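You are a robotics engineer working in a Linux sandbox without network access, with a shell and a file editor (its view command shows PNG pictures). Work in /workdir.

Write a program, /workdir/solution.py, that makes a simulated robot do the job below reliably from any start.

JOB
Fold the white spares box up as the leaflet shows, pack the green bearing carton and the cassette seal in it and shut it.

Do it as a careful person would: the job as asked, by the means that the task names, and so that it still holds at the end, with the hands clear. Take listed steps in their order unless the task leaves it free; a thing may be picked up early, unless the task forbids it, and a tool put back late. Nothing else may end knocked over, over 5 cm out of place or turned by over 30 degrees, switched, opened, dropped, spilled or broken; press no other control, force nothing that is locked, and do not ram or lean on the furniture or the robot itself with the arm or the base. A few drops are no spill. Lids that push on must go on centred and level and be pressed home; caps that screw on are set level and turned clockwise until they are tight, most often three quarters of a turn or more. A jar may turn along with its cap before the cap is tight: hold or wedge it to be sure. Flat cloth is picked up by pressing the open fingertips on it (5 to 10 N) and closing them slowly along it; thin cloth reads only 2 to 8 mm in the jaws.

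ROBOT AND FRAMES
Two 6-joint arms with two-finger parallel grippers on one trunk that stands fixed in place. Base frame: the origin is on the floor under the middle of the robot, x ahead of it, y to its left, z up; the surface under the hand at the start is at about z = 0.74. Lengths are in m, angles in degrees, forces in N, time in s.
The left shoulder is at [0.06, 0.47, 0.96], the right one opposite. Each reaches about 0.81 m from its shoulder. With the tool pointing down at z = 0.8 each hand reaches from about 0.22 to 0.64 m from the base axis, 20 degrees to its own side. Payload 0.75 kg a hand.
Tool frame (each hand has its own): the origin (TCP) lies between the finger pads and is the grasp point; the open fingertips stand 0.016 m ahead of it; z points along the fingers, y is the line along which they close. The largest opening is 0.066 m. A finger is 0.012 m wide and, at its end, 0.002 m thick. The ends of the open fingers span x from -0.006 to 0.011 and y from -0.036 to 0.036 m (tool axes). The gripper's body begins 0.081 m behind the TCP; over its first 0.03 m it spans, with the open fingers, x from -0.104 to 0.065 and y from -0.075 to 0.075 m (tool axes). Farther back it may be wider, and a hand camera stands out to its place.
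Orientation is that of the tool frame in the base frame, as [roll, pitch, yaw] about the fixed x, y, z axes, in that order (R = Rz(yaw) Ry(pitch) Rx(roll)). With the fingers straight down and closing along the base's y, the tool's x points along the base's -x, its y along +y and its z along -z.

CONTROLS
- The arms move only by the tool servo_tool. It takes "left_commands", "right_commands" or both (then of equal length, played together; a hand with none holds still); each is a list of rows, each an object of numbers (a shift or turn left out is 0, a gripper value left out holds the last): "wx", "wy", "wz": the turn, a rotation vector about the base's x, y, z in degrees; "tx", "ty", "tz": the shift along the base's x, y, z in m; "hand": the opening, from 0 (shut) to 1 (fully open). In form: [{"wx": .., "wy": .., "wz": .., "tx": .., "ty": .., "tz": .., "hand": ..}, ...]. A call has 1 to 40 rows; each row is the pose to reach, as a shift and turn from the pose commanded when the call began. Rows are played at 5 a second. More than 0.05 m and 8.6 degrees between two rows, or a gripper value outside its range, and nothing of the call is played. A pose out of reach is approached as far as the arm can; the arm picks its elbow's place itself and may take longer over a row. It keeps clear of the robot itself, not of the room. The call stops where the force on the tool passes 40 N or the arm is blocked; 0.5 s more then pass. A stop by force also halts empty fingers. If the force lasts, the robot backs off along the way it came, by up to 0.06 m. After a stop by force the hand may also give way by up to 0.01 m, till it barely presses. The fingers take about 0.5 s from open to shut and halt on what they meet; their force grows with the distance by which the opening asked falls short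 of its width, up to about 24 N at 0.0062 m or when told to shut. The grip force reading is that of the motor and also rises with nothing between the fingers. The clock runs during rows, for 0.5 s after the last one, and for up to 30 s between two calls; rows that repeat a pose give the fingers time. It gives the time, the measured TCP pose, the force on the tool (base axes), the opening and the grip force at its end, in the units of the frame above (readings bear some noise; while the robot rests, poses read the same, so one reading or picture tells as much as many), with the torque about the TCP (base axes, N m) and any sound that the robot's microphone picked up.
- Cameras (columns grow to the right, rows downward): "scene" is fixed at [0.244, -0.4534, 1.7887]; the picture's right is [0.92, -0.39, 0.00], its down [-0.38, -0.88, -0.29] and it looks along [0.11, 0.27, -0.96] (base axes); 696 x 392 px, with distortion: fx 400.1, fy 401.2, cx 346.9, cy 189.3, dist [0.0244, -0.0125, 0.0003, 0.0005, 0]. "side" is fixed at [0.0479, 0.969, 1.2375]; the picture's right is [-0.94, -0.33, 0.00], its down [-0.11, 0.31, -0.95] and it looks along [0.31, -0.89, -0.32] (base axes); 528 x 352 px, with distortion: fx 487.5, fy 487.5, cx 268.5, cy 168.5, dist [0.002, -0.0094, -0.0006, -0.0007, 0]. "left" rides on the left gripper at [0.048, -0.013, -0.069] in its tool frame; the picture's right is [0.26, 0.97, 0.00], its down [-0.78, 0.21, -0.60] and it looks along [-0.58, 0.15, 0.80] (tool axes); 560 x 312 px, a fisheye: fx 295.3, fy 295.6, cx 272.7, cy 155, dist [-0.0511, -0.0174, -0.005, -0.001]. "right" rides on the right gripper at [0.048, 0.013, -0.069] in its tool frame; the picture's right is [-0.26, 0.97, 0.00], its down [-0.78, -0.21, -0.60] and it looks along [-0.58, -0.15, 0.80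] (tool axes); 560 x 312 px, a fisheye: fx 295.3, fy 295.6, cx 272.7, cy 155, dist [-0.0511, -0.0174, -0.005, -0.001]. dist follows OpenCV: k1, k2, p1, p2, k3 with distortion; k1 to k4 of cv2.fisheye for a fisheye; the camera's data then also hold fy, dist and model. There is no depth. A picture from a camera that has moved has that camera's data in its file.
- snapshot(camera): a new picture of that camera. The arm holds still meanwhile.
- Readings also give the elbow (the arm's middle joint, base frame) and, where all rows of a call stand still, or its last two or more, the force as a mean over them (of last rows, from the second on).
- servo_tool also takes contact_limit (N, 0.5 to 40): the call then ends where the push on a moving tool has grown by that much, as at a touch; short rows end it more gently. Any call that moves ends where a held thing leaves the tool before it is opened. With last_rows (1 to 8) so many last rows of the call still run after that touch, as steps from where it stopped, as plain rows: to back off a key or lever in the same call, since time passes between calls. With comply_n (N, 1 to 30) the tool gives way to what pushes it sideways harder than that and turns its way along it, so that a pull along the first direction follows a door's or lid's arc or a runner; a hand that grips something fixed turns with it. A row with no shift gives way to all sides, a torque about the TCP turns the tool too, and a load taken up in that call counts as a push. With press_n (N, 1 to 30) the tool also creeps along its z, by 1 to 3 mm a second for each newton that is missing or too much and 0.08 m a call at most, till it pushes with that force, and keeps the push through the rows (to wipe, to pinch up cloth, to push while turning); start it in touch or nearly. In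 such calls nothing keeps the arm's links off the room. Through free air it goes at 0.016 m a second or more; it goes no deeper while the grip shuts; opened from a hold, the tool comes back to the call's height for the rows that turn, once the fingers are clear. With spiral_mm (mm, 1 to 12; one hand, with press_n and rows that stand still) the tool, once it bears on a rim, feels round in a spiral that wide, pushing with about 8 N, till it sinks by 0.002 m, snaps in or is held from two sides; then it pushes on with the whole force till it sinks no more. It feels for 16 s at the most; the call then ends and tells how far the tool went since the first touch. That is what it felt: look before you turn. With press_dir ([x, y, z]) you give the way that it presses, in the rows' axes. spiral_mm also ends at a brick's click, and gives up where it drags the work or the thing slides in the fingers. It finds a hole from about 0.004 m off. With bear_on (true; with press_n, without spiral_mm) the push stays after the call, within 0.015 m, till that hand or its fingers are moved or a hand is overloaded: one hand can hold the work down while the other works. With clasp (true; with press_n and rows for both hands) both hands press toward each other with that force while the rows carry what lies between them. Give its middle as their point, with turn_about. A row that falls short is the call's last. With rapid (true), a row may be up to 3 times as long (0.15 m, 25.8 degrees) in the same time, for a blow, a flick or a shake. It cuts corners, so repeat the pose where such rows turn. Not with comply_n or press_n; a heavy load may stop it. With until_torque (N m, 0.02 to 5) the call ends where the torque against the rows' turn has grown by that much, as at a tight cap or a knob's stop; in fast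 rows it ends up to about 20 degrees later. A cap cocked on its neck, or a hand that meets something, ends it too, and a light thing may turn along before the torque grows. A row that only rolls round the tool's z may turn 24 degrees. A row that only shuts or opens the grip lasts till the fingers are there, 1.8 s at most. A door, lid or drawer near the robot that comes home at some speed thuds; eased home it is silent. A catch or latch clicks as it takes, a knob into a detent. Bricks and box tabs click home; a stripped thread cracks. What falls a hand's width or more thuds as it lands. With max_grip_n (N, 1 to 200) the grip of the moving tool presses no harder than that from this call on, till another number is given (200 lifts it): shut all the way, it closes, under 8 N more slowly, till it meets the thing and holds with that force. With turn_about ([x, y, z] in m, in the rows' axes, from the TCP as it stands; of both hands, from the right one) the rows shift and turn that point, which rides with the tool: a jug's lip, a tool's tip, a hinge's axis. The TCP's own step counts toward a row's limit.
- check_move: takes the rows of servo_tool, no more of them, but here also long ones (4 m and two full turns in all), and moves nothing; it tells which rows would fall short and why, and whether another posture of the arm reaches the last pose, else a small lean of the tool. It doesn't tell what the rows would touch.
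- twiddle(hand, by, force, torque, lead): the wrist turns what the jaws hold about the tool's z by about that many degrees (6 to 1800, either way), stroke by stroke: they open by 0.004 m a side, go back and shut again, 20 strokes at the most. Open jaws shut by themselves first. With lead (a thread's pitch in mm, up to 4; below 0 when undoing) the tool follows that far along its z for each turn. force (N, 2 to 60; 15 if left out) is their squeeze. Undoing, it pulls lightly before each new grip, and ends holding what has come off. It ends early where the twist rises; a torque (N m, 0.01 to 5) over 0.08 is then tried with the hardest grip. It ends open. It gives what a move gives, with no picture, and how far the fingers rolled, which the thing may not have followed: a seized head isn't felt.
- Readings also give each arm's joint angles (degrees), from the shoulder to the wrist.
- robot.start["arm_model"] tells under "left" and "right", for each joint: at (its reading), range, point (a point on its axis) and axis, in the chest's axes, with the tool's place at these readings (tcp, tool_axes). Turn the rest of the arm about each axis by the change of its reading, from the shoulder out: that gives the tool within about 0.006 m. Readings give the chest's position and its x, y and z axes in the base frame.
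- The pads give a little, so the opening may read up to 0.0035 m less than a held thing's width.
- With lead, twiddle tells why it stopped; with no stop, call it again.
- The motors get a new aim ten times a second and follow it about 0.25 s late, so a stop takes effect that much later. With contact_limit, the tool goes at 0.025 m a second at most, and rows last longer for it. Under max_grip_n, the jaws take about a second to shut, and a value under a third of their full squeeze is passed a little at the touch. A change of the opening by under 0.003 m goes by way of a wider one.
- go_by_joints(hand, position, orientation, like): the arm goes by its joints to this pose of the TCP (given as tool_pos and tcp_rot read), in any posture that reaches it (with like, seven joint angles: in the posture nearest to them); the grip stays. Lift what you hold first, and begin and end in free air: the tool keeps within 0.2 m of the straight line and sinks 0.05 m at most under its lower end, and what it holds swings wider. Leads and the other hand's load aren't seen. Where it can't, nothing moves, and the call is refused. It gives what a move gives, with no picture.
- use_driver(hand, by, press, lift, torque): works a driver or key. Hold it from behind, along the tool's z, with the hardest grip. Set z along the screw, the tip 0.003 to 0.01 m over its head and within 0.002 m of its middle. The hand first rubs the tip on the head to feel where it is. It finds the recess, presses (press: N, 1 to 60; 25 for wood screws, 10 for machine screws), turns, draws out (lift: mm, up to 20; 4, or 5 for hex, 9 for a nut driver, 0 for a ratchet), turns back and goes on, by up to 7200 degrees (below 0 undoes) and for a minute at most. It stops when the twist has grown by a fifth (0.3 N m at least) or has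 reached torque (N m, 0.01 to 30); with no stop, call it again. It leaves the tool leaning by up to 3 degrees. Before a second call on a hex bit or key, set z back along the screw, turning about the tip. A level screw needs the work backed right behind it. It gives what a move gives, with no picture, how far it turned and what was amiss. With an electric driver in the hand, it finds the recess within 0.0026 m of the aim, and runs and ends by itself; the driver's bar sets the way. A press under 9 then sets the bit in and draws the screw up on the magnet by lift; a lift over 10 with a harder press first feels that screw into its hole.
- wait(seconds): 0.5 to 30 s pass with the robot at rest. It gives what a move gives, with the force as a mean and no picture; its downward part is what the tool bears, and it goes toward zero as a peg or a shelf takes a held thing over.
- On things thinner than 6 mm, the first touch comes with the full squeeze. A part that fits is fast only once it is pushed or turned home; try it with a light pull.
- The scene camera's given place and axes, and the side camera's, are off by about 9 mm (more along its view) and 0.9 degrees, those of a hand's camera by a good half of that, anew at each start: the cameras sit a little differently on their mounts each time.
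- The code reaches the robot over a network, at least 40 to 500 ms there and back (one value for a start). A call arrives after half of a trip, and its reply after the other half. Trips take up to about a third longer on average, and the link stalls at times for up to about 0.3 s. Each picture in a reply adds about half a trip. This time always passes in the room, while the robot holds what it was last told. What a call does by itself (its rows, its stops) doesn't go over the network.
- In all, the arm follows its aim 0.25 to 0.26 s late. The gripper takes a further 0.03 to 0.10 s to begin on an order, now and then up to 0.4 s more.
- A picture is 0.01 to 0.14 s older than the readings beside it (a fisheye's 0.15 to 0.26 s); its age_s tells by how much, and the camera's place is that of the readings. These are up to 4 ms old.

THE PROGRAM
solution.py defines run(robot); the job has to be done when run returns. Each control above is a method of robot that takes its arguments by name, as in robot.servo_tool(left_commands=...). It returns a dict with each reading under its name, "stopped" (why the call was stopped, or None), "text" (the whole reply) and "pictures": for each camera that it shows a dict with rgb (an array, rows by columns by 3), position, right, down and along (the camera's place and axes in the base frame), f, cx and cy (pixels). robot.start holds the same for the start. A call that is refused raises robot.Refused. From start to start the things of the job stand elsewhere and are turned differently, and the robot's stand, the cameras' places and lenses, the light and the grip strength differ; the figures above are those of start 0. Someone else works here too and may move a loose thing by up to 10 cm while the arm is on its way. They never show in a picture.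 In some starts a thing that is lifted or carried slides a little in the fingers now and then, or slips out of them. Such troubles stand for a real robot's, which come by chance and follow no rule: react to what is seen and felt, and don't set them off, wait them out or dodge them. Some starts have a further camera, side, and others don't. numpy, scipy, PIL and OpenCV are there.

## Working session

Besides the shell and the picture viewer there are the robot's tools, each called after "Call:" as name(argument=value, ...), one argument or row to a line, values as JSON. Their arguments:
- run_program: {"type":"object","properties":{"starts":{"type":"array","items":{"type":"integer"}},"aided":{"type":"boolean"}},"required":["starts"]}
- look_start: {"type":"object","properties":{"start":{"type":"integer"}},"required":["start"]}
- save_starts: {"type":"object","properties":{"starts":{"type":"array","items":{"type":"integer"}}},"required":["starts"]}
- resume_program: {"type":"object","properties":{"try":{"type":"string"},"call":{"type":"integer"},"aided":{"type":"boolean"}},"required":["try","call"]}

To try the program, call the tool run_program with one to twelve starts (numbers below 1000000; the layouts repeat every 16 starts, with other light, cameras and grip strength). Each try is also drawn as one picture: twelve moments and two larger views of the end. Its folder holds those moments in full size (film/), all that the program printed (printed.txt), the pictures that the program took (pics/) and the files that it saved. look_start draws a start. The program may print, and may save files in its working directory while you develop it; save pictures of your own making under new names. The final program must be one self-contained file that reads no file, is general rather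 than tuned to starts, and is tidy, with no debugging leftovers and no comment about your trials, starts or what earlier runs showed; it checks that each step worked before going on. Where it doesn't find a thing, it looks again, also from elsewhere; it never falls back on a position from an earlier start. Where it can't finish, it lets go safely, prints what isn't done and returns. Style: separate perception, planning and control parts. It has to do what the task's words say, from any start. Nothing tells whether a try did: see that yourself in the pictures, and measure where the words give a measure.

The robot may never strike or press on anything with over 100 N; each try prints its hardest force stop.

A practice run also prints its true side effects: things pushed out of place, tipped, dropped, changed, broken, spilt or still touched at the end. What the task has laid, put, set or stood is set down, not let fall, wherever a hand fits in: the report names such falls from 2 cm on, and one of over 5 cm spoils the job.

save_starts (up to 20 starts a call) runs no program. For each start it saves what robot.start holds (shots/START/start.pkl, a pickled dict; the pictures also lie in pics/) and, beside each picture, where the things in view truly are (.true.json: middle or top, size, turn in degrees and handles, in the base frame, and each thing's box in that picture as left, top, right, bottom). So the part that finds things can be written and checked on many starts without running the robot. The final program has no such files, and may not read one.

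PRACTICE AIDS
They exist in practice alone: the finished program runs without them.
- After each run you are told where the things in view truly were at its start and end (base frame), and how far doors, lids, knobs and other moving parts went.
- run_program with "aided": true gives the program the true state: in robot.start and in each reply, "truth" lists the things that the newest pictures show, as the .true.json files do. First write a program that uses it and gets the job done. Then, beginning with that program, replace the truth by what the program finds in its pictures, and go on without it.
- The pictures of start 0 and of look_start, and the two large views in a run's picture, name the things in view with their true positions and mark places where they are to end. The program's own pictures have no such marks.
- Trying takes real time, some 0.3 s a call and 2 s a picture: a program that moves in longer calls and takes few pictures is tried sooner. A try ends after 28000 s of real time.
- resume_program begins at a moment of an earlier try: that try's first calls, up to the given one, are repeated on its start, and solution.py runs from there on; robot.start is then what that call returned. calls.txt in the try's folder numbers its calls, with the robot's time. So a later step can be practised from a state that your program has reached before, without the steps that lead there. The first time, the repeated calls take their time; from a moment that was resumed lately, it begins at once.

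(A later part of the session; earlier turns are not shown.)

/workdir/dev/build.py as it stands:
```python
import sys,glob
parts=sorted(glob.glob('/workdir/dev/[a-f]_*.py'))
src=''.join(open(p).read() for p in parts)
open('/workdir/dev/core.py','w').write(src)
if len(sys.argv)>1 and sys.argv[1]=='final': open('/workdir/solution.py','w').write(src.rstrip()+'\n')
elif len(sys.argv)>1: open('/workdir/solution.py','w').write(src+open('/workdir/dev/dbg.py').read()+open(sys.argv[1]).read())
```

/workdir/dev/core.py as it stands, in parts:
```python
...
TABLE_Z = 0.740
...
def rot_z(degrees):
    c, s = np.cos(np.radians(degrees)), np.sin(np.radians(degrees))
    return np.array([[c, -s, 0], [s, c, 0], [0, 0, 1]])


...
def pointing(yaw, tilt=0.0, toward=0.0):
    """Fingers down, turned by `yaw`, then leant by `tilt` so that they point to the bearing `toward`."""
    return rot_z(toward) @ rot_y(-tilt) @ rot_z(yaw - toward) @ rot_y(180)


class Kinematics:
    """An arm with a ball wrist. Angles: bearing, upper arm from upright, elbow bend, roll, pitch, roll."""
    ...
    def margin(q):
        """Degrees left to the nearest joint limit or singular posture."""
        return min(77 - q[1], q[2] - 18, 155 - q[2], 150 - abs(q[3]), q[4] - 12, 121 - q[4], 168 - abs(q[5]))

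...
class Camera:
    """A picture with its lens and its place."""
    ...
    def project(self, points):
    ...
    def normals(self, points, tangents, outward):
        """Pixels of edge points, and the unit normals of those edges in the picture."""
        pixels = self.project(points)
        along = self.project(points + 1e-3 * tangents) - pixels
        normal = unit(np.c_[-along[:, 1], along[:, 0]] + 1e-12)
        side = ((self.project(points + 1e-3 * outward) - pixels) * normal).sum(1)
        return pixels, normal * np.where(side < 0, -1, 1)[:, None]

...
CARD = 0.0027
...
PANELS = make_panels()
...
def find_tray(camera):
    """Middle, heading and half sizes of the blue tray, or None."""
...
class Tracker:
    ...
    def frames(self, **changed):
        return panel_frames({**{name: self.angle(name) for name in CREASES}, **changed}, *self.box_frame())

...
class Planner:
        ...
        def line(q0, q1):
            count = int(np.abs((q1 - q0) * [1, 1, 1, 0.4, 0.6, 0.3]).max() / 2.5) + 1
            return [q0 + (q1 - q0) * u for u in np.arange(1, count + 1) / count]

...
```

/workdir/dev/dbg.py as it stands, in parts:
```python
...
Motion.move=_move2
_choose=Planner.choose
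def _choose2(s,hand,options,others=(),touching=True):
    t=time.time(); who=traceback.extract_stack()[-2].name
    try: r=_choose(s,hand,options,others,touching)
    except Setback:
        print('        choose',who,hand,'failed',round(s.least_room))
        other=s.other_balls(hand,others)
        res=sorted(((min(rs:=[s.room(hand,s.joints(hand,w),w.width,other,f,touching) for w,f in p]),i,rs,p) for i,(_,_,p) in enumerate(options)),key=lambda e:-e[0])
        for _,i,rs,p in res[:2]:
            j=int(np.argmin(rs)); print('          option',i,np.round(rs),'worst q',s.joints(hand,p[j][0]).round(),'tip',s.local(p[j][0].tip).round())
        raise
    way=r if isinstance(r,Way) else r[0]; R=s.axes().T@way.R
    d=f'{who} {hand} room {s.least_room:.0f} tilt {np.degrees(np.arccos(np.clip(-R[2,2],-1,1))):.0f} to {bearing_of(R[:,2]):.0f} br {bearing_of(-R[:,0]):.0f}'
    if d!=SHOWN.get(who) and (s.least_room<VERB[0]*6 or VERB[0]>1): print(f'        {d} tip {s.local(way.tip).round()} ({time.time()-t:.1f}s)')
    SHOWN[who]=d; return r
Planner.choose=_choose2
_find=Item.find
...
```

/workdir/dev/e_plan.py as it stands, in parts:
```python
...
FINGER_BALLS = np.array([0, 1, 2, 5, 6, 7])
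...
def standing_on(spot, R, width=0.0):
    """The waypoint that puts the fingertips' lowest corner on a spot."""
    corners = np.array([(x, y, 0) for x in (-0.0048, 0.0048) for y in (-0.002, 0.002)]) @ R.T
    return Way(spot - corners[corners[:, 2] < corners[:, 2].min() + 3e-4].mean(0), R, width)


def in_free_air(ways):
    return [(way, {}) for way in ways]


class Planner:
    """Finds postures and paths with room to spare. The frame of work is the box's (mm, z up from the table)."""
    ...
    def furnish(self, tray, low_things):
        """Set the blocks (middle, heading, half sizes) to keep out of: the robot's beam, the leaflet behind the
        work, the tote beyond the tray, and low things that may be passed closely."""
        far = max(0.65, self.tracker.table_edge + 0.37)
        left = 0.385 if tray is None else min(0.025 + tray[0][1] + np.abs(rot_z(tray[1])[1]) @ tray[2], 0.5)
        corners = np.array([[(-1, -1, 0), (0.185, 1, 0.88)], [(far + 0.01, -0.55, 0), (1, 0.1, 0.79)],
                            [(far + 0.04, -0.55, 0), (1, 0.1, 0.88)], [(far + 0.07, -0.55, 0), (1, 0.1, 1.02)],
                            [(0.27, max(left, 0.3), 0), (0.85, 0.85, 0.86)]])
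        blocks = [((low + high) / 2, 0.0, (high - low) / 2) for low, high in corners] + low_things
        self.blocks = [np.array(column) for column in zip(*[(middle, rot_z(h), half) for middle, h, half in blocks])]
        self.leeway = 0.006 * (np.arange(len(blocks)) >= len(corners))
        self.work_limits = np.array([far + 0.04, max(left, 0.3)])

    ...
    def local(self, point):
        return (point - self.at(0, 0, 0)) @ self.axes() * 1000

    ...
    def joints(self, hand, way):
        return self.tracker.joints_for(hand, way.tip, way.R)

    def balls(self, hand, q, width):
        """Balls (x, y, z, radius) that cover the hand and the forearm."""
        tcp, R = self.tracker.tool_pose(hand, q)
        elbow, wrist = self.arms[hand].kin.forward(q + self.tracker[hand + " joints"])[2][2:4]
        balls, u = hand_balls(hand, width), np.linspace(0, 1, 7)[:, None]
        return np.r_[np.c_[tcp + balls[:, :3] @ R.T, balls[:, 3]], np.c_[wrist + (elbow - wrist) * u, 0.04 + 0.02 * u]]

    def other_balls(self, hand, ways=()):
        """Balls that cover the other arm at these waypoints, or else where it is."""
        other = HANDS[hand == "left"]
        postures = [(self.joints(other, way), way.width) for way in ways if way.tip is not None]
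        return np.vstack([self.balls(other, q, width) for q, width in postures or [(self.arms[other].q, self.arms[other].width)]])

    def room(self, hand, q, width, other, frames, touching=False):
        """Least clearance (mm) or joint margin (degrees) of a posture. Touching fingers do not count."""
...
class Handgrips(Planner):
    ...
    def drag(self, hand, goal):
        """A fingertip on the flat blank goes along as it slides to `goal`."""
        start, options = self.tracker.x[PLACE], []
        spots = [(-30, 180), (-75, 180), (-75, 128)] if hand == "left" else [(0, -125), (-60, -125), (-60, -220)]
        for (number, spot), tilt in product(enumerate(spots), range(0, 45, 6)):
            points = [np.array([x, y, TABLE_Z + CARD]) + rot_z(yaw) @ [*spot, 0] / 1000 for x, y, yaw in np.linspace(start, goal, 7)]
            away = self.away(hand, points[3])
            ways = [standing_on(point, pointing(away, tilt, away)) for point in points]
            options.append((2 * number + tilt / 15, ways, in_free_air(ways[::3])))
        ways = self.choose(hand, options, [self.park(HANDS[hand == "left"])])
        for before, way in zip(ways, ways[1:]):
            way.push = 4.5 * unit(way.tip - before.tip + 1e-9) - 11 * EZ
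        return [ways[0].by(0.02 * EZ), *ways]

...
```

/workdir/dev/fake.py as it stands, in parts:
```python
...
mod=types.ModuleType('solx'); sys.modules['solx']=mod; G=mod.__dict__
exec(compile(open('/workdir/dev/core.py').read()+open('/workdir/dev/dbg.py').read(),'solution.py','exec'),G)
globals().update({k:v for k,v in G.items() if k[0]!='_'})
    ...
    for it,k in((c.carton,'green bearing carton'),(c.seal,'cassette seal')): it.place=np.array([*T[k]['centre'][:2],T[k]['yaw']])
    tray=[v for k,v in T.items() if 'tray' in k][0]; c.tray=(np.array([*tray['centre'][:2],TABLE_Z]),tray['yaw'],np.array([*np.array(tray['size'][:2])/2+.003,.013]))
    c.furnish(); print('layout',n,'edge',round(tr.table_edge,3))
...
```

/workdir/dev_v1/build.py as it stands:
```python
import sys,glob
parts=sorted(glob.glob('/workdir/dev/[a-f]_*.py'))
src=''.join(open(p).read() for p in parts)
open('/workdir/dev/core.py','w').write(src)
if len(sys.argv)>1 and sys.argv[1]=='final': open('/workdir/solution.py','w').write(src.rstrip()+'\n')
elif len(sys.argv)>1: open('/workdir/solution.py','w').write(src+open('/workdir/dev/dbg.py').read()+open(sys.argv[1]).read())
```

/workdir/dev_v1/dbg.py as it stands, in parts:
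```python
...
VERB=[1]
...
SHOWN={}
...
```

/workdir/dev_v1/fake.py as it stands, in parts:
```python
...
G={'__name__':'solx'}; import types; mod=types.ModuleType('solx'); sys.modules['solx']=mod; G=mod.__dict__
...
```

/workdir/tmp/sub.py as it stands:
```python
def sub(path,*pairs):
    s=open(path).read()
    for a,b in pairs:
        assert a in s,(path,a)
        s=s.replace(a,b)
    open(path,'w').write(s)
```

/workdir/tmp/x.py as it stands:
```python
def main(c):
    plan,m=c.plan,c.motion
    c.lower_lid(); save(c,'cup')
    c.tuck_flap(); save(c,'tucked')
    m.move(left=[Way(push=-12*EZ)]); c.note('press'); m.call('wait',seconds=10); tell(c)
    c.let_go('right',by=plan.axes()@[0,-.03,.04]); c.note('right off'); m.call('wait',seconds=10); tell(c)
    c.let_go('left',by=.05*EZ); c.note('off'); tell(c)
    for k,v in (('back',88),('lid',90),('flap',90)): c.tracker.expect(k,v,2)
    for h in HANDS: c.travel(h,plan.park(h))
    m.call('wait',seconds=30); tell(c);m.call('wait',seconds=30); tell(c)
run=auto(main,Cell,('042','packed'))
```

```bash
cd /workdir; cat dev/a_geom.py dev/b_box.py
```

```text
"""Fold the white spares box, pack the bearing carton and the cassette seal, and shut the box."""
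from collections import namedtuple
from contextlib import suppress
from itertools import product

import cv2
import numpy as np
from scipy.ndimage import gaussian_filter, map_coordinates
from scipy.spatial.transform import Rotation

# ======================================================================================
# Geometry: frames, the arms, the hands and the cameras
# ======================================================================================

HANDS = ("left", "right")
EX, EY, EZ = np.eye(3)
RAD = np.pi / 180
TABLE_Z = 0.740
TIP_AHEAD = 0.016
FULL_OPEN = 0.066


class GiveUp(Exception):
    """The job cannot be carried on."""


class Setback(Exception):
    """A step has gone wrong, and may be tried again."""


def unit(v):
    v = np.asarray(v, float)
    return v / np.linalg.norm(v, axis=-1, keepdims=True)


def from_rotvec(w):
    return Rotation.from_rotvec(w, degrees=True).as_matrix()


def to_rotvec(R):
    return Rotation.from_matrix(R).as_rotvec(degrees=True)


def turn(axis, degrees):
    return from_rotvec(unit(axis) * degrees)


def rot_y(degrees):
    c, s = np.cos(np.radians(degrees)), np.sin(np.radians(degrees))
    return np.array([[c, 0, s], [0, 1, 0], [-s, 0, c]])


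def rot_z(degrees):
    c, s = np.cos(np.radians(degrees)), np.sin(np.radians(degrees))
    return np.array([[c, -s, 0], [s, c, 0], [0, 0, 1]])


def wrap(degrees):
    return (degrees + 180) % 360 - 180


def nearest_rotation(M):
    U, _, V = np.linalg.svd(M)
    return U @ V


def pointing(yaw, tilt=0.0, toward=0.0):
    """Fingers down, turned by `yaw`, then leant by `tilt` so that they point to the bearing `toward`."""
    return rot_z(toward) @ rot_y(-tilt) @ rot_z(yaw - toward) @ rot_y(180)


class Kinematics:
    """An arm with a ball wrist. Angles: bearing, upper arm from upright, elbow bend, roll, pitch, roll."""

    def __init__(self, model, chest):
        point = np.array(model["point"]) + chest
        self.shoulder = point[1]
        self.upper = np.linalg.norm(point[3] - point[1])
        self.fore = np.linalg.norm(point[5] - point[3])
        self.hand = np.linalg.norm(np.array(model["tcp"]) + chest - point[5])

    def forward(self, q):
        """TCP, tool axes, and a point and the direction of each joint's axis."""
        R1 = rot_z(q[0])
        R3 = R1 @ rot_y(q[1] + q[2])
        R4 = R3 @ rot_z(q[3])
        R = R4 @ rot_y(q[4]) @ rot_z(q[5])
        elbow = self.shoulder + R1 @ rot_y(q[1])[:, 2] * self.upper
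        wrist = elbow + R3[:, 2] * self.fore
        points = np.array([self.shoulder, self.shoulder, elbow, wrist, wrist, wrist])
        axes = np.array([EZ, R1[:, 1], R1[:, 1], R3[:, 2], R4[:, 1], R[:, 2]])
        return wrist + R[:, 2] * self.hand, R, points, axes

    def inverse(self, tcp, R):
        d = tcp - R[:, 2] * self.hand - self.shoulder
        cosine = (d @ d - self.upper ** 2 - self.fore ** 2) / (2 * self.upper * self.fore)
        bend = np.arccos(np.clip(cosine, -1, 1))
        upper = np.arctan2(np.hypot(d[0], d[1]), d[2]) - np.arctan2(
            self.fore * np.sin(bend), self.upper + self.fore * np.cos(bend))
        q = np.degrees([np.arctan2(d[1], d[0]), upper, bend])
        W = (rot_z(q[0]) @ rot_y(q[1] + q[2])).T @ R
        return np.r_[q, np.degrees([np.arctan2(W[1, 2], W[0, 2]), np.arccos(np.clip(W[2, 2], -1, 1)),
                                    np.arctan2(W[2, 1], -W[2, 0])])]

    @staticmethod
    def margin(q):
        """Degrees left to the nearest joint limit or singular posture."""
        return min(77 - q[1], q[2] - 18, 155 - q[2], 150 - abs(q[3]), q[4] - 12, 121 - q[4], 168 - abs(q[5]))

    def levers(self, q):
        """Lever of the hand's weight about each joint."""
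        _, R, points, axes = self.forward(q)
        return -np.cross(axes, points[4] + 0.08 * R[:, 2] - points)[:, 2]


def camera_mount(hand):
    """Place and axes of a hand's camera in its tool frame."""
    s = -1 if hand == "left" else 1
    right, along = unit([-0.26 * s, 0.97, 0]), unit([-0.58, -0.15 * s, 0.80])
    return np.array([0.048, 0.013 * s, -0.069]), nearest_rotation(np.c_[right, np.cross(along, right), along])


def finger_hull(side, width):
    """Corners of one finger in the tool frame."""
    sections = [(16, -4.8, 4.8, 0, 2), (-40, -25, 22, 5, 24), (-60, -27, 26, 2, 25), (-81, -27, 26, 2, 25)]
    return np.array([(x, side * (500 * width + y), z) for z, x0, x1, y0, y1 in sections
                     for x in (x0, x1) for y in (y0, y1)]) / 1000


def finger_points(depth):
    """Corners of the shut fingers' last `depth`, in the tool's axes, from the point between their tips."""
    hulls = [finger_hull(side, 0.0) for side in (-1, 1)]
    rings = [hull[:4] + (hull[4:8] - hull[:4]) * u for hull in hulls for u in (0, depth / 0.056)]
    return np.vstack(rings) - TIP_AHEAD * EZ


def hand_balls(hand, width):
    """Balls (x, y, z, radius) in the tool frame that cover the hand."""
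    balls = [(0, s * (500 * width + y), z, r) for s in (-1, 1)
             for y, z, r in ((1, 12, 6), (3, 2, 10), (7, -12, 15), (12, -32, 22), (14, -60, 26))]
    balls += [(x, y, -96, 22) for x in (-14, 14) for y in (-58, -29, 0, 29, 58)]
    balls += [(0, 0, z, 36) for z in (-125, -160, -195)]
    balls += [(-97, 0, -112, 33), (-55, 0, -132, 24), (54, -13 if hand == "left" else 13, -78, 17)]
    return np.array(balls, float) / 1000


class Camera:
    """A picture with its lens and its place."""

    def __init__(self, picture):
        self.rgb = np.asarray(picture["rgb"])
        self.place = np.array(picture["position"], float)
        self.axes = nearest_rotation(np.c_[picture["right"], picture["down"], picture["along"]])
        self.focal = np.array([picture["f"], picture.get("fy", picture["f"])], float)
        self.centre = np.array([picture["cx"], picture["cy"]], float)
        self.dist = np.array(picture.get("dist", [0] * 5), float)
        self.fisheye = picture.get("model") == "fisheye"

    def project(self, points):
        X, k = (np.asarray(points) - self.place) @ self.axes, self.dist
        if self.fisheye:
            r = np.hypot(X[..., 0], X[..., 1]) + 1e-12
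            angle = np.arctan2(r, X[..., 2])
            a2 = np.minimum(angle, 1.3) ** 2
            bent = angle * (1 + a2 * (k[0] + a2 * (k[1] + a2 * (k[2] + a2 * k[3]))))
            return X[..., :2] * (bent / r)[..., None] * self.focal + self.centre
        x, y = (X[..., i] / np.maximum(X[..., 2], 1e-3) for i in (0, 1))
        r2 = np.minimum(x * x + y * y, 2)
        gain = 1 + r2 * (k[0] + r2 * (k[1] + r2 * k[4]))
        return np.stack([x * gain + 2 * k[2] * x * y + k[3] * (r2 + 2 * x * x),
                         y * gain + k[2] * (r2 + 2 * y * y) + 2 * k[3] * x * y], -1) * self.focal + self.centre

    def rays(self, pixels):
        """Unit directions, in the base frame, of an (n, 2) array of pixels."""
        K = np.array([[self.focal[0], 0, self.centre[0]], [0, self.focal[1], self.centre[1]], [0, 0, 1]])
        undistort = cv2.fisheye.undistortPoints if self.fisheye else cv2.undistortPoints
        flat = undistort(np.ascontiguousarray(pixels, float).reshape(-1, 1, 2), K, self.dist).reshape(-1, 2)
        return unit(np.c_[flat, np.ones(len(flat))]) @ self.axes.T

    def on_plane(self, pixels, z):
        d = self.rays(pixels)
        return self.place + d * ((z - self.place[2]) / d[:, 2])[:, None]

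    def normals(self, points, tangents, outward):
        """Pixels of edge points, and the unit normals of those edges in the picture."""
        pixels = self.project(points)
        along = self.project(points + 1e-3 * tangents) - pixels
        normal = unit(np.c_[-along[:, 1], along[:, 0]] + 1e-12)
        side = ((self.project(points + 1e-3 * outward) - pixels) * normal).sum(1)
        return pixels, normal * np.where(side < 0, -1, 1)[:, None]

    def gradient(self, points, normal):
        """How far a pixel moves along `normal` for each metre that its point moves."""
        pixels = self.project(points)
        return np.stack([((self.project(points + 1e-4 * e) - pixels) * normal).sum(1) for e in np.eye(3)], 1) / 1e-4


# ======================================================================================
# The box: panels and creases. Box frame: origin in the middle of the floor panel, x to the far
# side wall, y to the double front wall, z up from the middle of the card.
# ======================================================================================

CARD = 0.0027


class Panel:
    """A convex piece of the blank (mm), hinged to its parent along the first side of its outline."""

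    def __init__(self, parent, pivot, axis, outline):
        self.parent = parent
        self.pivot = np.array([*pivot, 0.0]) / 1000
        self.axis = np.array([*axis, 0.0])
        self.outline = np.c_[np.array(outline) / 1000, np.zeros(len(outline))]
        self.sides = np.roll(self.outline, -1, 0) - self.outline
        normals = unit(np.cross(self.sides, EZ))
        self.normals = normals * np.sign(((self.outline - self.outline.mean(0)) * normals).sum(1))[:, None]
        self.limits = (self.normals * self.outline).sum(1)


def make_panels():
    def band(parent, y0, y1, half0, half1, sense):
        return Panel(parent, (0, y0), (sense, 0), [(-half0, y0), (half0, y0), (half1, y1), (-half1, y1)])

    panels = {"floor": band(None, -101.5, 101.5, 96.5, 96.5, 1),
              "front": band("floor", 101.5, 152, 97, 97, 1),
              "rim": band("front", 152, 158, 94, 94, 1),
              "inner": band("rim", 158, 205.5, 94, 91.5, 1),
              "back": band("floor", -101.5, -152, 96.5, 96.5, -1),
              "lid": band("back", -152, -344, 92, 92, -1),
              "flap": band("lid", -344, -387, 86, 76, -1)}
    for s, side in ((1, "far"), (-1, "near")):
        def mirrored(points):
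            return [(s * x, y) for x, y in points]
        panels[side] = Panel("floor", (s * 96.5, 0), (0, -s),
                             mirrored([(96.5, -98), (96.5, 98), (146.5, 98), (146.5, -98)]))
        for e, end in ((1, "front"), (-1, "back")):
            ear = [(99.5, 98), (144.5, 98), (144.5, 135), (135, 157), (99.5, 157)]
            panels[f"{side} {end} ear"] = Panel(side, (0, e * 98), (e, 0), mirrored([(x, e * y) for x, y in ear]))
        wing = [(92, -338), (92, -160), (103, -163), (114, -171), (125, -186), (134, -206), (134, -323)]
        panels[f"{side} wing"] = Panel("lid", (s * 92, 0), (0, -s), mirrored(wing))
    return panels


PANELS = make_panels()
CREASES = [name for name in PANELS if name != "floor"]


def panel_frames(angles, R=np.eye(3), t=np.zeros(3)):
    """For each panel the rotation and shift that take it from the flat blank to its folded place."""
    frames = {"floor": (R, t)}
    for name in CREASES:
        panel = PANELS[name]
        R0, t0 = frames[panel.parent]
        fold = turn(panel.axis, angles.get(name, 0.0))
        frames[name] = (R0 @ fold, t0 + R0 @ (panel.pivot - fold @ panel.pivot))
    return frames


def first_hit(frames, origin, directions):
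    """Distance along each ray to the nearest panel (inf where there is none), and that panel's number."""
    nearest, which = np.full(len(directions), np.inf), np.full(len(directions), -1)
    for number, (name, (R, t)) in enumerate(frames.items()):
        o, d = (origin - t) @ R, directions @ R
        reach = -o[2] / np.where(np.abs(d[:, 2]) < 1e-9, 1e-9, d[:, 2])
        spot = o + d * reach[:, None]
        hit = (reach > 0) & (reach < nearest) & (spot @ PANELS[name].normals.T <= PANELS[name].limits).all(1)
        nearest[hit], which[hit] = reach[hit], number
    return nearest, which


def make_features():
    """Points on the blank's edges, creases and slots: panel, its parent, cut or not, place, direction, normal."""
    rows = []

    def add(name, kind, start, side, normal):
        length = np.linalg.norm(side)
        for u in np.arange(0.004, length - 0.002, 0.005):
            rows.append((name, kind, start + side * u / length, side / length, normal))

    for name in CREASES:
        panel = PANELS[name]
        for i, (start, side, normal) in enumerate(zip(panel.outline, panel.sides, panel.normals)):
            carries_child = i == 2 and name in ("front", "rim", "back") or name == "lid" or (
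                name in ("far", "near") and i != 2)
            if i == 0 or not carries_child:
                add(name, "crease" if i == 0 else "cut", start, side, normal)
    for s in (-1, 1):
        add("floor", "slot", np.array([s * 0.035, 0.094, 0]), EX * s * 0.036, EY)
    names, kinds, points, tangents, normals = map(np.array, zip(*rows))
    tabs = (names == "inner") & (normals[:, 1] > 0.9) & (np.abs(np.abs(points[:, 0]) - 0.053) < 0.017)
    points[tabs, 1] += 0.0025
    own, parents = (np.array([list(PANELS).index(name) for name in column])
                    for column in (names, [PANELS[name].parent or name for name in names]))
    return own, parents, kinds == "cut", points, tangents, normals


F_PANEL, F_PARENT, F_CUT, F_POINT, F_TANGENT, F_NORMAL = make_features()


def carried_by(crease):
    """Names of the panels that turn with a crease."""
    names = [crease]
    for name in CREASES:
        if PANELS[name].parent in names:
            names.append(name)
    return names


F_MOVED_BY = {name: np.isin(np.array(list(PANELS))[F_PANEL], carried_by(name)) for name in CREASES}
```

```bash
cd /workdir; cat tmp/sub.py; python - <<'E'
import sys; sys.path.insert(0,'tmp')
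from sub import sub
sub('dev/fake.py',("""tray=[v for k,v in T.items() if 'tray' in k][0]; c.tray=(np.array([*tray['centre'][:2],TABLE_Z]),tray['yaw'],np.array([*np.array(tray['size'][:2])/2+.003,.013]))""","c.tray=find_tray(cam)"))
E
python dev/build.py; export OMP_NUM_THREADS=1; (python dev/fake.py 2 4 5 > tmp/f1.txt 2>&1 &); python dev/fake.py 6 7 15 > tmp/f2.txt 2>&1; sleep 3; cat tmp/f1.txt tmp/f2.txt
```

```text
def sub(path,*pairs):
    s=open(path).read()
    for a,b in pairs:
        assert a in s,(path,a)
        s=s.replace(a,b)
    open(path,'w').write(s)
layout 2 edge 0.232
        choose drag left failed -7
          option 20 [-7. 14.  4.] worst q [-65.  47.  93.   5.  17.  -8.] tip [-75. 124.   5.]
          option 10 [-22.  24.   3.] worst q [-65.  44.  95.   3.  29.  -8.] tip [-75. 175.   4.]
   SETBACK the left hand finds no posture with enough room
        choose tip_up right failed -68
          option 0 [-68. -68.] worst q [39. 94.  0. 41. 88. 95.] tip [114.  62.   7.]
          option 1 [-68. -68.] worst q [42. 93.  0. 33. 89. 99.] tip [114.  63.   6.]
   SETBACK the right hand finds no posture with enough room
        choose drag left failed -7
          option 20 [-7. 14.  4.] worst q [-65.  47.  93.   5.  17.  -8.] tip [-75. 124.   5.]
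          option 10 [-22.  24.   3.] worst q [-65.  44.  95.   3.  29.  -8.] tip [-75. 175.   4.]
   SETBACK the left hand finds no posture with enough room
        choose pin right failed -7
          option 114 [ 3. -7.] worst q [54. 74. 38.  0. 38. 30.] tip [115.  91.   5.]
          option 348 [ 5. -9.] worst q [52. 72. 43.  0. 36. 30.] tip [115.  71.   5.]
   SETBACK the right hand finds no posture with enough room
        choose drag left failed -7
          option 20 [-7. 14.  4.] worst q [-65.  47.  93.   5.  17.  -8.] tip [-75. 124.   5.]
          option 10 [-22.  24.   3.] worst q [-65.  44.  95.   3.  29.  -8.] tip [-75. 175.   4.]
   SETBACK the left hand finds no posture with enough room
        choose side_fold right failed -68
          option 0 [-68. -68.  15.   7.  18.] worst q [ 46.  90.   0.   0.  90. -73.] tip [119.   0.   3.]
          option 1 [-68. -68.  18.   4.  19.] worst q [ 43.  90.   0.   0.  90. -76.] tip [119. -40.   3.]
   SETBACK the right hand finds no posture with enough room
        choose side_grip right failed -68
          option 0 [-68.  22.] worst q [ 45.  89.   0.   1.  94. -74.] tip [102. -20.  20.]
          option 1 [-68.  26.] worst q [ 41.  89.   0.  12.  91. -78.] tip [102. -20.  20.]
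   SETBACK the right hand finds no posture with enough room
        choose side_fold right failed -68
          option 25 [ 26.  33.  20. -63.  12.] worst q [ 39.  90.  11.  26. 124. -83.] tip [-71. -36.  26.]
          option 10 [ 26.  33.  20. -63.  12.] worst q [ 39.  90.  11.  26. 124.  97.] tip [-71. -36.  26.]
   SETBACK the right hand finds no posture with enough room
        pin left room -2 tilt 30 to -76 br 65 tip [ 70. 187.   5.] (0.2s)
        pin right room -3 tilt 43 to 91 br 32 tip [ 85. 100.  60.] (0.4s)
        packing left room 2 tilt 23 to -42 br -42 tip [361. 260.   8.] (0.1s)
        choose packing left failed -6
          option 684 [-5. -2.  9. 13.] worst q [-66.  61.  67.  -7.  17.   9.] tip [-30.  39.   8.]
          option 688 [-5. -2. 10. 14.] worst q [-67.  62.  64.  -5.  19.   7.] tip [-36.  29.   8.]
   SETBACK the left hand finds no posture with enough room
        front_stop left room 2 tilt 24 to -90 br 0 tip [  0. 133.  30.] (0.0s)
   rows 4219 sim s 843.8 cpu 23
layout 4 edge 0.268
        pin left room -2 tilt 30 to -76 br 65 tip [ 70. 187.   5.] (0.2s)
        pin right room -3 tilt 43 to 91 br 32 tip [ 85. 100.  60.] (0.4s)
        choose packing left failed -13
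          option 220 [ -4. -12.   1.  13.] worst q [ -30.   45.  106.  103.   22. -132.] tip [304. 352.  10.]
          option 221 [  3. -12.   8.  13.] worst q [ -30.   45.  106.  103.   22. -132.] tip [304. 352.  10.]
   SETBACK the left hand finds no posture with enough room
        packing left room 1 tilt 29 to -2 br -2 tip [213. 383.   9.] (0.4s)
        front_stop left room 2 tilt 24 to -90 br 0 tip [  0. 133.  30.] (0.0s)
   rows 5074 sim s 1014.8 cpu 25
layout 5 edge 0.26
        pin left room -2 tilt 30 to -76 br 65 tip [ 70. 187.   5.] (0.2s)
        pin right room -3 tilt 43 to 91 br 32 tip [ 85. 100.  60.] (0.3s)
        packing left room 2 tilt 23 to -36 br -36 tip [283. 312.   8.] (0.1s)
        front_stop left room 2 tilt 24 to -90 br 0 tip [  0. 133.  30.] (0.0s)
   rows 5204 sim s 1040.8 cpu 23
layout 6 edge 0.232
        pin left room -2 tilt 30 to -76 br 65 tip [ 70. 187.   5.] (0.2s)
        pin right room -3 tilt 43 to 91 br 32 tip [ 85. 100.  60.] (0.4s)
        packing left room 0 tilt 35 to -23 br -23 tip [264. 416.   9.] (0.1s)
        front_stop left room 2 tilt 24 to -90 br 0 tip [  0. 133.  30.] (0.0s)
   rows 5207 sim s 1041.4 cpu 24
layout 7 edge 0.26
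        pin left room -2 tilt 30 to -76 br 65 tip [ 70. 187.   5.] (0.2s)
        pin right room -3 tilt 43 to 91 br 32 tip [ 85. 100.  60.] (0.4s)
        front_stop left room 2 tilt 24 to -90 br 0 tip [  0. 133.  30.] (0.0s)
   rows 5206 sim s 1041.2 cpu 25
layout 15 edge 0.284
        pin left room -2 tilt 30 to -76 br 65 tip [ 70. 187.   5.] (0.2s)
        pin right room -3 tilt 43 to 91 br 32 tip [ 85. 100.  60.] (0.4s)
        front_stop left room 2 tilt 24 to -90 br 0 tip [  0. 133.  30.] (0.0s)
   rows 5190 sim s 1038.0 cpu 23
```

```bash
cd /workdir; python - <<'E'
import sys; sys.path.insert(0,'tmp')
from sub import sub
sub('dev/dbg.py',("_choose=Planner.choose\n","""def why(s,hand,q,width,other,frames,touching):
    balls,(middles,turns,halves)=s.balls(hand,q,width),s.blocks; G={'joints':(Kinematics.margin(q)/1000,0)}
    def put(k,a): G[k]=(a.min(),int(a.argmin()))
    put('other',(np.linalg.norm(balls[:,None,:3]-other[:,:3],axis=2)-balls[:,3:]-other[:,3]).min(1)-.012)
    o=np.linalg.norm(np.maximum(np.abs(np.einsum("bki,kij->bkj",balls[:,None,:3]-middles,turns))-halves,0),axis=2)-balls[:,3:]+s.leeway
    for k in range(o.shape[1]): put(f'block{k}',o[:,k])
    if touching: balls=balls.copy(); balls[FINGER_BALLS,3]=-1
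    put('table',balls[:,2]-balls[:,3]-TABLE_Z)
    for name,(R,t) in frames.items():
        sp=(balls[:,:3]-t)@R; b=np.maximum((sp@PANELS[name].normals.T-PANELS[name].limits).max(1),0); put(name,np.hypot(b,sp[:,2])-balls[:,3]-CARD/2)
    return ' '.join(f'{k}:{v[0]*1e3:.0f}(b{v[1]})' for k,v in sorted(G.items(),key=lambda e:e[1])[:2])
_choose=Planner.choose
"""),
("'tip',s.local(p[j][0].tip).round())","'tip',s.local(p[j][0].tip).round(),why(s,hand,s.joints(hand,p[j][0]),p[j][0].width,other,p[j][1],touching))"),
("""    if d!=SHOWN.get(who) and (s.least_room<VERB[0]*6 or VERB[0]>1): print(f'        {d} tip {s.local(way.tip).round()} ({time.time()-t:.1f}s)')""",
"""    if d!=SHOWN.get(who) and (s.least_room<VERB[0]*6 or VERB[0]>1):
        other=s.other_balls(hand,others); p=[o[2] for o in options if o[1] is r][0]; w,f=min(p,key=lambda e:s.room(hand,s.joints(hand,e[0]),e[0].width,other,e[1],touching))
        print(f'        {d} tip {s.local(way.tip).round()} {why(s,hand,s.joints(hand,w),w.width,other,f,touching)} ({time.time()-t:.1f}s)')"""))
sub('dev/e_plan.py',("""        for (number, spot), tilt in product(enumerate(spots), range(0, 45, 6)):
            points = [np.array([x, y, TABLE_Z + CARD]) + rot_z(yaw) @ [*spot, 0] / 1000 for x, y, yaw in np.linspace(start, goal, 7)]
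            away = self.away(hand, points[3])
            ways = [standing_on(point, pointing(away, tilt, away)) for point in points]
            options.append((2 * number + tilt / 15, ways, in_free_air(ways[::3])))
""","""        for (number, spot), first, last in product(enumerate(spots), range(0, 45, 7), range(0, 45, 7)):
            points = [np.array([x, y, TABLE_Z + CARD]) + rot_z(yaw) @ [*spot, 0] / 1000 for x, y, yaw in np.linspace(start, goal, 7)]
            away = self.away(hand, points[3])
            ways = [standing_on(point, pointing(away, tilt, away)) for point, tilt in zip(points, np.linspace(first, last, 7))]
            options.append((2 * number + first / 15 + abs(last - first) / 7, ways, in_free_air(ways[::3])))
"""),("spots = [(-30, 180), (-75, 180), (-75, 128)] if","spots = [(-30, 180), (-75, 180), (-75, 128), (30, 180)] if"))
E
python dev/build.py; export OMP_NUM_THREADS=1; (python dev/fake.py 2 > tmp/f1.txt 2>&1 &); python dev/fake.py 4 > tmp/f2.txt 2>&1; sleep 3; cat tmp/f1.txt tmp/f2.txt
```

```text
layout 2 edge 0.232
        pin left room -2 tilt 30 to -76 br 65 tip [ 70. 187.   5.] other:-2(b20) joints:2(b0) (0.2s)
        pin right room -3 tilt 43 to 91 br 32 tip [ 85. 100.  60.] other:-3(b25) far:14(b3) (0.4s)
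        packing left room 2 tilt 23 to -42 br -42 tip [361. 260.   8.] block4:2(b19) joints:19(b0) (0.1s)
        choose packing left failed -6
          option 684 [-5. -2.  9. 13.] worst q [-66.  61.  67.  -7.  17.   9.] tip [-30.  39.   8.] rim:-5(b9) inner:-5(b9)
          option 688 [-5. -2. 10. 14.] worst q [-67.  62.  64.  -5.  19.   7.] tip [-36.  29.   8.] near:-5(b3) near front ear:2(b25)
   SETBACK the left hand finds no posture with enough room
        front_stop left room 2 tilt 24 to -90 br 0 tip [  0. 133.  30.] flap:2(b4) joints:13(b0) (0.0s)
   rows 5083 sim s 1016.6 cpu 26
layout 4 edge 0.268
        pin left room -2 tilt 30 to -76 br 65 tip [ 70. 187.   5.] other:-2(b20) joints:2(b0) (0.2s)
        pin right room -3 tilt 43 to 91 br 32 tip [ 85. 100.  60.] other:-3(b25) far:14(b3) (0.4s)
        choose packing left failed -13
          option 220 [ -4. -12.   1.  13.] worst q [ -30.   45.  106.  103.   22. -132.] tip [304. 352.  10.] block4:-12(b14) joints:10(b0)
          option 221 [  3. -12.   8.  13.] worst q [ -30.   45.  106.  103.   22. -132.] tip [304. 352.  10.] block4:-12(b14) joints:10(b0)
   SETBACK the left hand finds no posture with enough room
        packing left room 1 tilt 29 to -2 br -2 tip [213. 383.   9.] block4:1(b14) joints:14(b0) (0.4s)
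        front_stop left room 2 tilt 24 to -90 br 0 tip [  0. 133.  30.] flap:2(b4) joints:13(b0) (0.0s)
   rows 5083 sim s 1016.6 cpu 25
```

```bash
cd /workdir; python - <<'E'
import json,glob
for n in range(16):
    T={}
    for q in glob.glob(f'shots/{n}/pics/*.true.json'):
        j=json.load(open(q)); T.update({t['name']:t for t in (j['things'] if isinstance(j,dict) else j)})
    s=f'{n:2d} '
    for k,t in T.items():
        if 'white spares' in k: continue
        c=t.get('centre',t.get('top'))
        s+=f"{k.split()[-1]}({c[0]:.2f},{c[1]:.2f},{t.get('yaw',0):.0f}) "
        if n==0: s+=str(t.get('size'))
    print(s)
E
ls shots/4/pics
```

```text
 0 carton(0.37,0.18,-149) [0.056, 0.056, 0.02]seal(0.41,0.09,28) [0.053, 0.053, 0.016]tray(0.39,0.14,-152) [0.11, 0.21, 0.012]leaflet(0.78,-0.22,-88) [0.42, 0.193, 0.265]
 1 carton(0.39,0.27,-137) seal(0.45,0.20,40) tray(0.41,0.23,-140) 
 2 carton(0.59,0.23,68) seal(0.50,0.28,-115) tray(0.55,0.26,65) t-shirt(0.42,0.55,0) tote(0.53,0.54,-180) 
 3 carton(0.39,0.12,-103) seal(0.49,0.10,74) tray(0.44,0.11,-106) 
 4 carton(0.51,0.30,95) seal(0.41,0.30,-88) 
 5 carton(0.50,0.26,74) seal(0.41,0.29,-109) tray(0.45,0.27,71) 
 6 carton(0.45,0.35,87) seal(0.35,0.36,-96) tray(0.40,0.35,84) 
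 7 carton(0.58,0.17,51) seal(0.51,0.24,-132) t-shirt(0.42,0.55,0) tote(0.53,0.54,180) 
 8 carton(0.63,0.25,57) seal(0.55,0.31,-126) tray(0.59,0.28,54) 
 9 carton(0.54,0.29,96) seal(0.45,0.28,-87) tray(0.49,0.29,93) 
10 carton(0.47,0.18,-71) seal(0.57,0.20,106) tray(0.52,0.19,-74) 
11 carton(0.41,0.09,-12) seal(0.44,0.18,165) tray(0.42,0.13,-15) 
12 carton(0.55,0.20,103) seal(0.45,0.19,-80) tray(0.50,0.20,100) 
13 carton(0.46,0.10,-37) seal(0.52,0.17,140) tray(0.49,0.13,-40) 
14 carton(0.44,0.08,61) seal(0.36,0.13,-122) tray(0.40,0.11,58) 
15 carton(0.61,0.30,177) seal(0.60,0.20,-6) t-shirt(0.47,0.60,0) 
000_left.json
000_left.png
000_left.true.json
000_right.json
000_right.png
000_right.true.json
000_scene.json
000_scene.png
000_scene.true.json
000_side.json
000_side.png
000_side.true.json
```

View /workdir/shots/4/pics/000_scene.png

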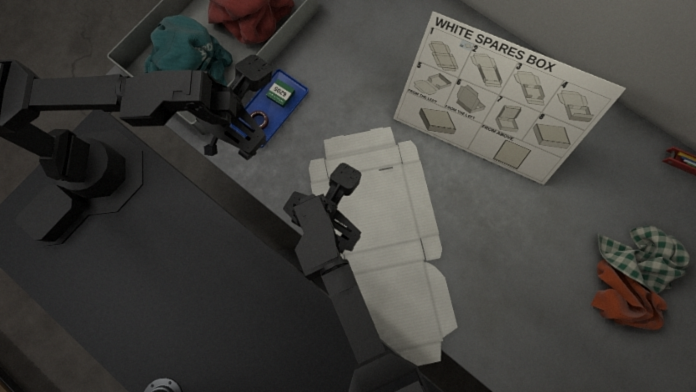

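```bash
cd /workdir; grep -h -o '"name": "[^"]*tote[^}]*}' shots/2/pics/*.true.json | head -2; python - <<'E'
import json
j=json.load(open('shots/2/pics/000_side.true.json'))
for t in (j['things'] if isinstance(j,dict) else j):
    if 'tote' in t['name']: print(t)
import sys,pickle,numpy as np,cv2
sys.path.insert(0,'dev')
from core import *
ims=[]
for n in (4,6,9,15):
    st=pickle.load(open(f'shots/{n}/start.pkl','rb')); cam=Camera(st['pictures']['scene'])
    xs,ys=np.arange(0.8,0.15,-0.0015),np.arange(0.65,0.1,-0.0015)
    px=cam.project(np.stack([*np.meshgrid(xs,ys,indexing='ij'),np.full((len(xs),len(ys)),0.74)],-1)).astype(np.float32)
    im=cv2.remap(cam.rgb,px[...,0],px[...,1],cv2.INTER_CUBIC)[...,::-1].copy()
    im=cv2.convertScaleAbs(im,alpha=1.6)
    for y in (0.3,0.4,0.5): cv2.line(im,(int((0.65-y)/.0015),0),(int((0.65-y)/.0015),20),(0,255,255),1)
    ims.append(im); print(n,cam.place)
cv2.imwrite('tmp/v.png',np.hstack(ims))
E
```

```text
"name": "grey laundry tote", "centre": [0.53, 0.54, 0.782], "size": [0.49, 0.31, 0.085], "yaw": -180.0, "tilt": 0, "foot_top_z": [0.74, 0.825], "box": [273, -27, 533, 276]}
"name": "grey laundry tote", "centre": [0.53, 0.54, 0.782], "size": [0.49, 0.31, 0.085], "yaw": -180.0, "tilt": 0, "foot_top_z": [0.74, 0.825], "box": [463, -51, 571, 185]}
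{'name': 'grey laundry tote', 'centre': [0.53, 0.54, 0.782], 'size': [0.49, 0.31, 0.085], 'yaw': -180.0, 'tilt': 0, 'foot_top_z': [0.74, 0.825], 'box': [1, 175, 91, 340]}
4 [ 0.2322 -0.1879  1.8224]
6 [ 0.3082 -0.1817  1.811 ]
9 [ 0.5918 -0.0587  1.7856]
15 [0.5002 0.3263 1.9737]
```

View /workdir/tmp/v.png

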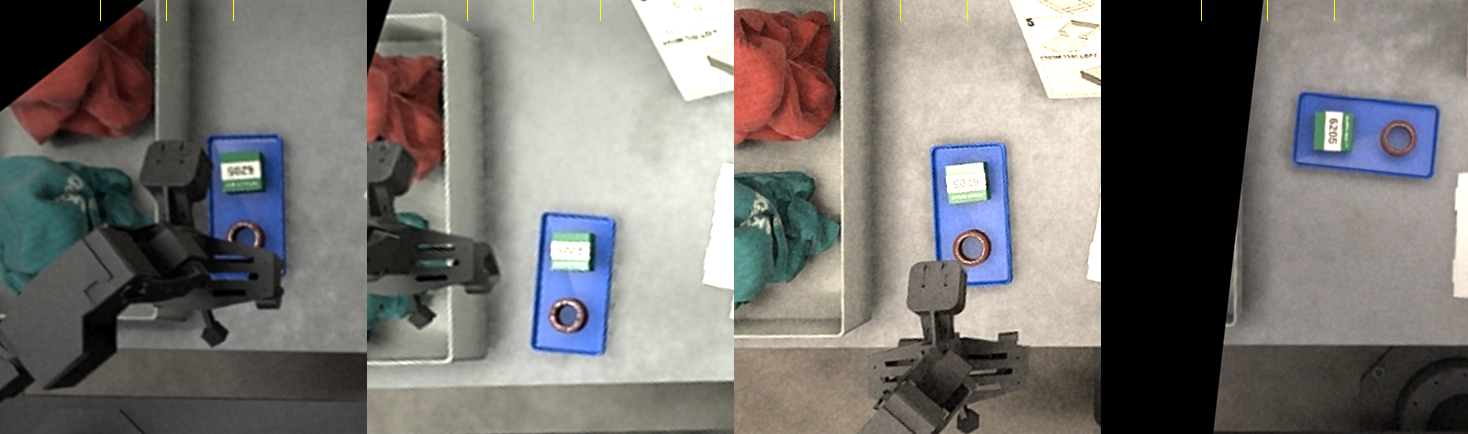

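```bash
cd /workdir; python - <<'E'
import sys; sys.path.insert(0,'tmp')
from sub import sub
sub('dev/e_plan.py',("""        left = 0.385 if tray is None else min(0.025 + tray[0][1] + np.abs(rot_z(tray[1])[1]) @ tray[2], 0.5)
""","""        left = 0.365 if tray is None else np.clip(0.015 + tray[0][1] + np.abs(rot_z(tray[1])[1]) @ tray[2], 0.33, 0.5)
"""),("""[(0.27, max(left, 0.3), 0), (0.85, 0.85, 0.86)]])""","""[(0.27, left, 0), (0.85, 0.85, 0.826)], [(0.29, left + 0.04, 0), (0.85, 0.85, 0.86)]])"""),
("self.work_limits = np.array([far + 0.04, max(left, 0.3)])","self.work_limits = np.array([far + 0.04, left])"))
E
python dev/build.py; export OMP_NUM_THREADS=1; (python dev/fake.py 2 > tmp/f1.txt 2>&1 &); python dev/fake.py 4 > tmp/f2.txt 2>&1; sleep 3; cat tmp/f1.txt tmp/f2.txt
echo "run=auto(verb=1)" > tmp/x.py; python dev/build.py tmp/x.py
```

```text
layout 2 edge 0.232
        pin left room -2 tilt 30 to -76 br 65 tip [ 70. 187.   5.] other:-2(b20) joints:2(b0) (0.2s)
        pin right room -3 tilt 43 to 91 br 32 tip [ 85. 100.  60.] other:-3(b25) far:14(b3) (0.4s)
        packing left room 2 tilt 23 to -42 br -42 tip [361. 260.   8.] joints:2(b0) rim:3(b25) (0.1s)
        packing left room -3 tilt 29 to 1 br 1 tip [294. 331.   9.] block4:-3(b9) joints:20(b0) (0.5s)
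        front_stop left room 2 tilt 24 to -90 br 0 tip [  0. 133.  30.] flap:2(b4) joints:13(b0) (0.0s)
   rows 5208 sim s 1041.6 cpu 27
layout 4 edge 0.268
        pin left room -2 tilt 30 to -76 br 65 tip [ 70. 187.   5.] other:-2(b20) joints:2(b0) (0.2s)
        pin right room -3 tilt 43 to 91 br 32 tip [ 85. 100.  60.] other:-3(b25) far:14(b3) (0.4s)
        choose packing left failed -17
          option 180 [  0. -17.   6.  10.] worst q [ -29.   44.  103.   83.   19. -112.] tip [304. 352.   9.] block4:-17(b9) joints:7(b0)
          option 181 [  3. -17.  11.  10.] worst q [ -29.   44.  103.   83.   19. -112.] tip [304. 352.   9.] block4:-17(b9) joints:7(b0)
   SETBACK the left hand finds no posture with enough room
        packing left room -5 tilt 29 to -2 br -2 tip [213. 383.   9.] block4:-5(b9) joints:14(b0) (0.5s)
        front_stop left room 2 tilt 24 to -90 br 0 tip [  0. 133.  30.] flap:2(b4) joints:13(b0) (0.0s)
   rows 5082 sim s 1016.4 cpu 27
```

```bash
cd /workdir; python - <<'E'
import sys; sys.path.insert(0,'tmp')
from sub import sub
sub('dev/e_plan.py',("left = 0.365 if tray is None else np.clip(0.015 +","left = 0.38 if tray is None else np.clip(0.027 +"))
E
echo "run=auto(verb=1,stop=8)" > tmp/x.py; python dev/build.py tmp/x.py
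```

```text
(no output)
```

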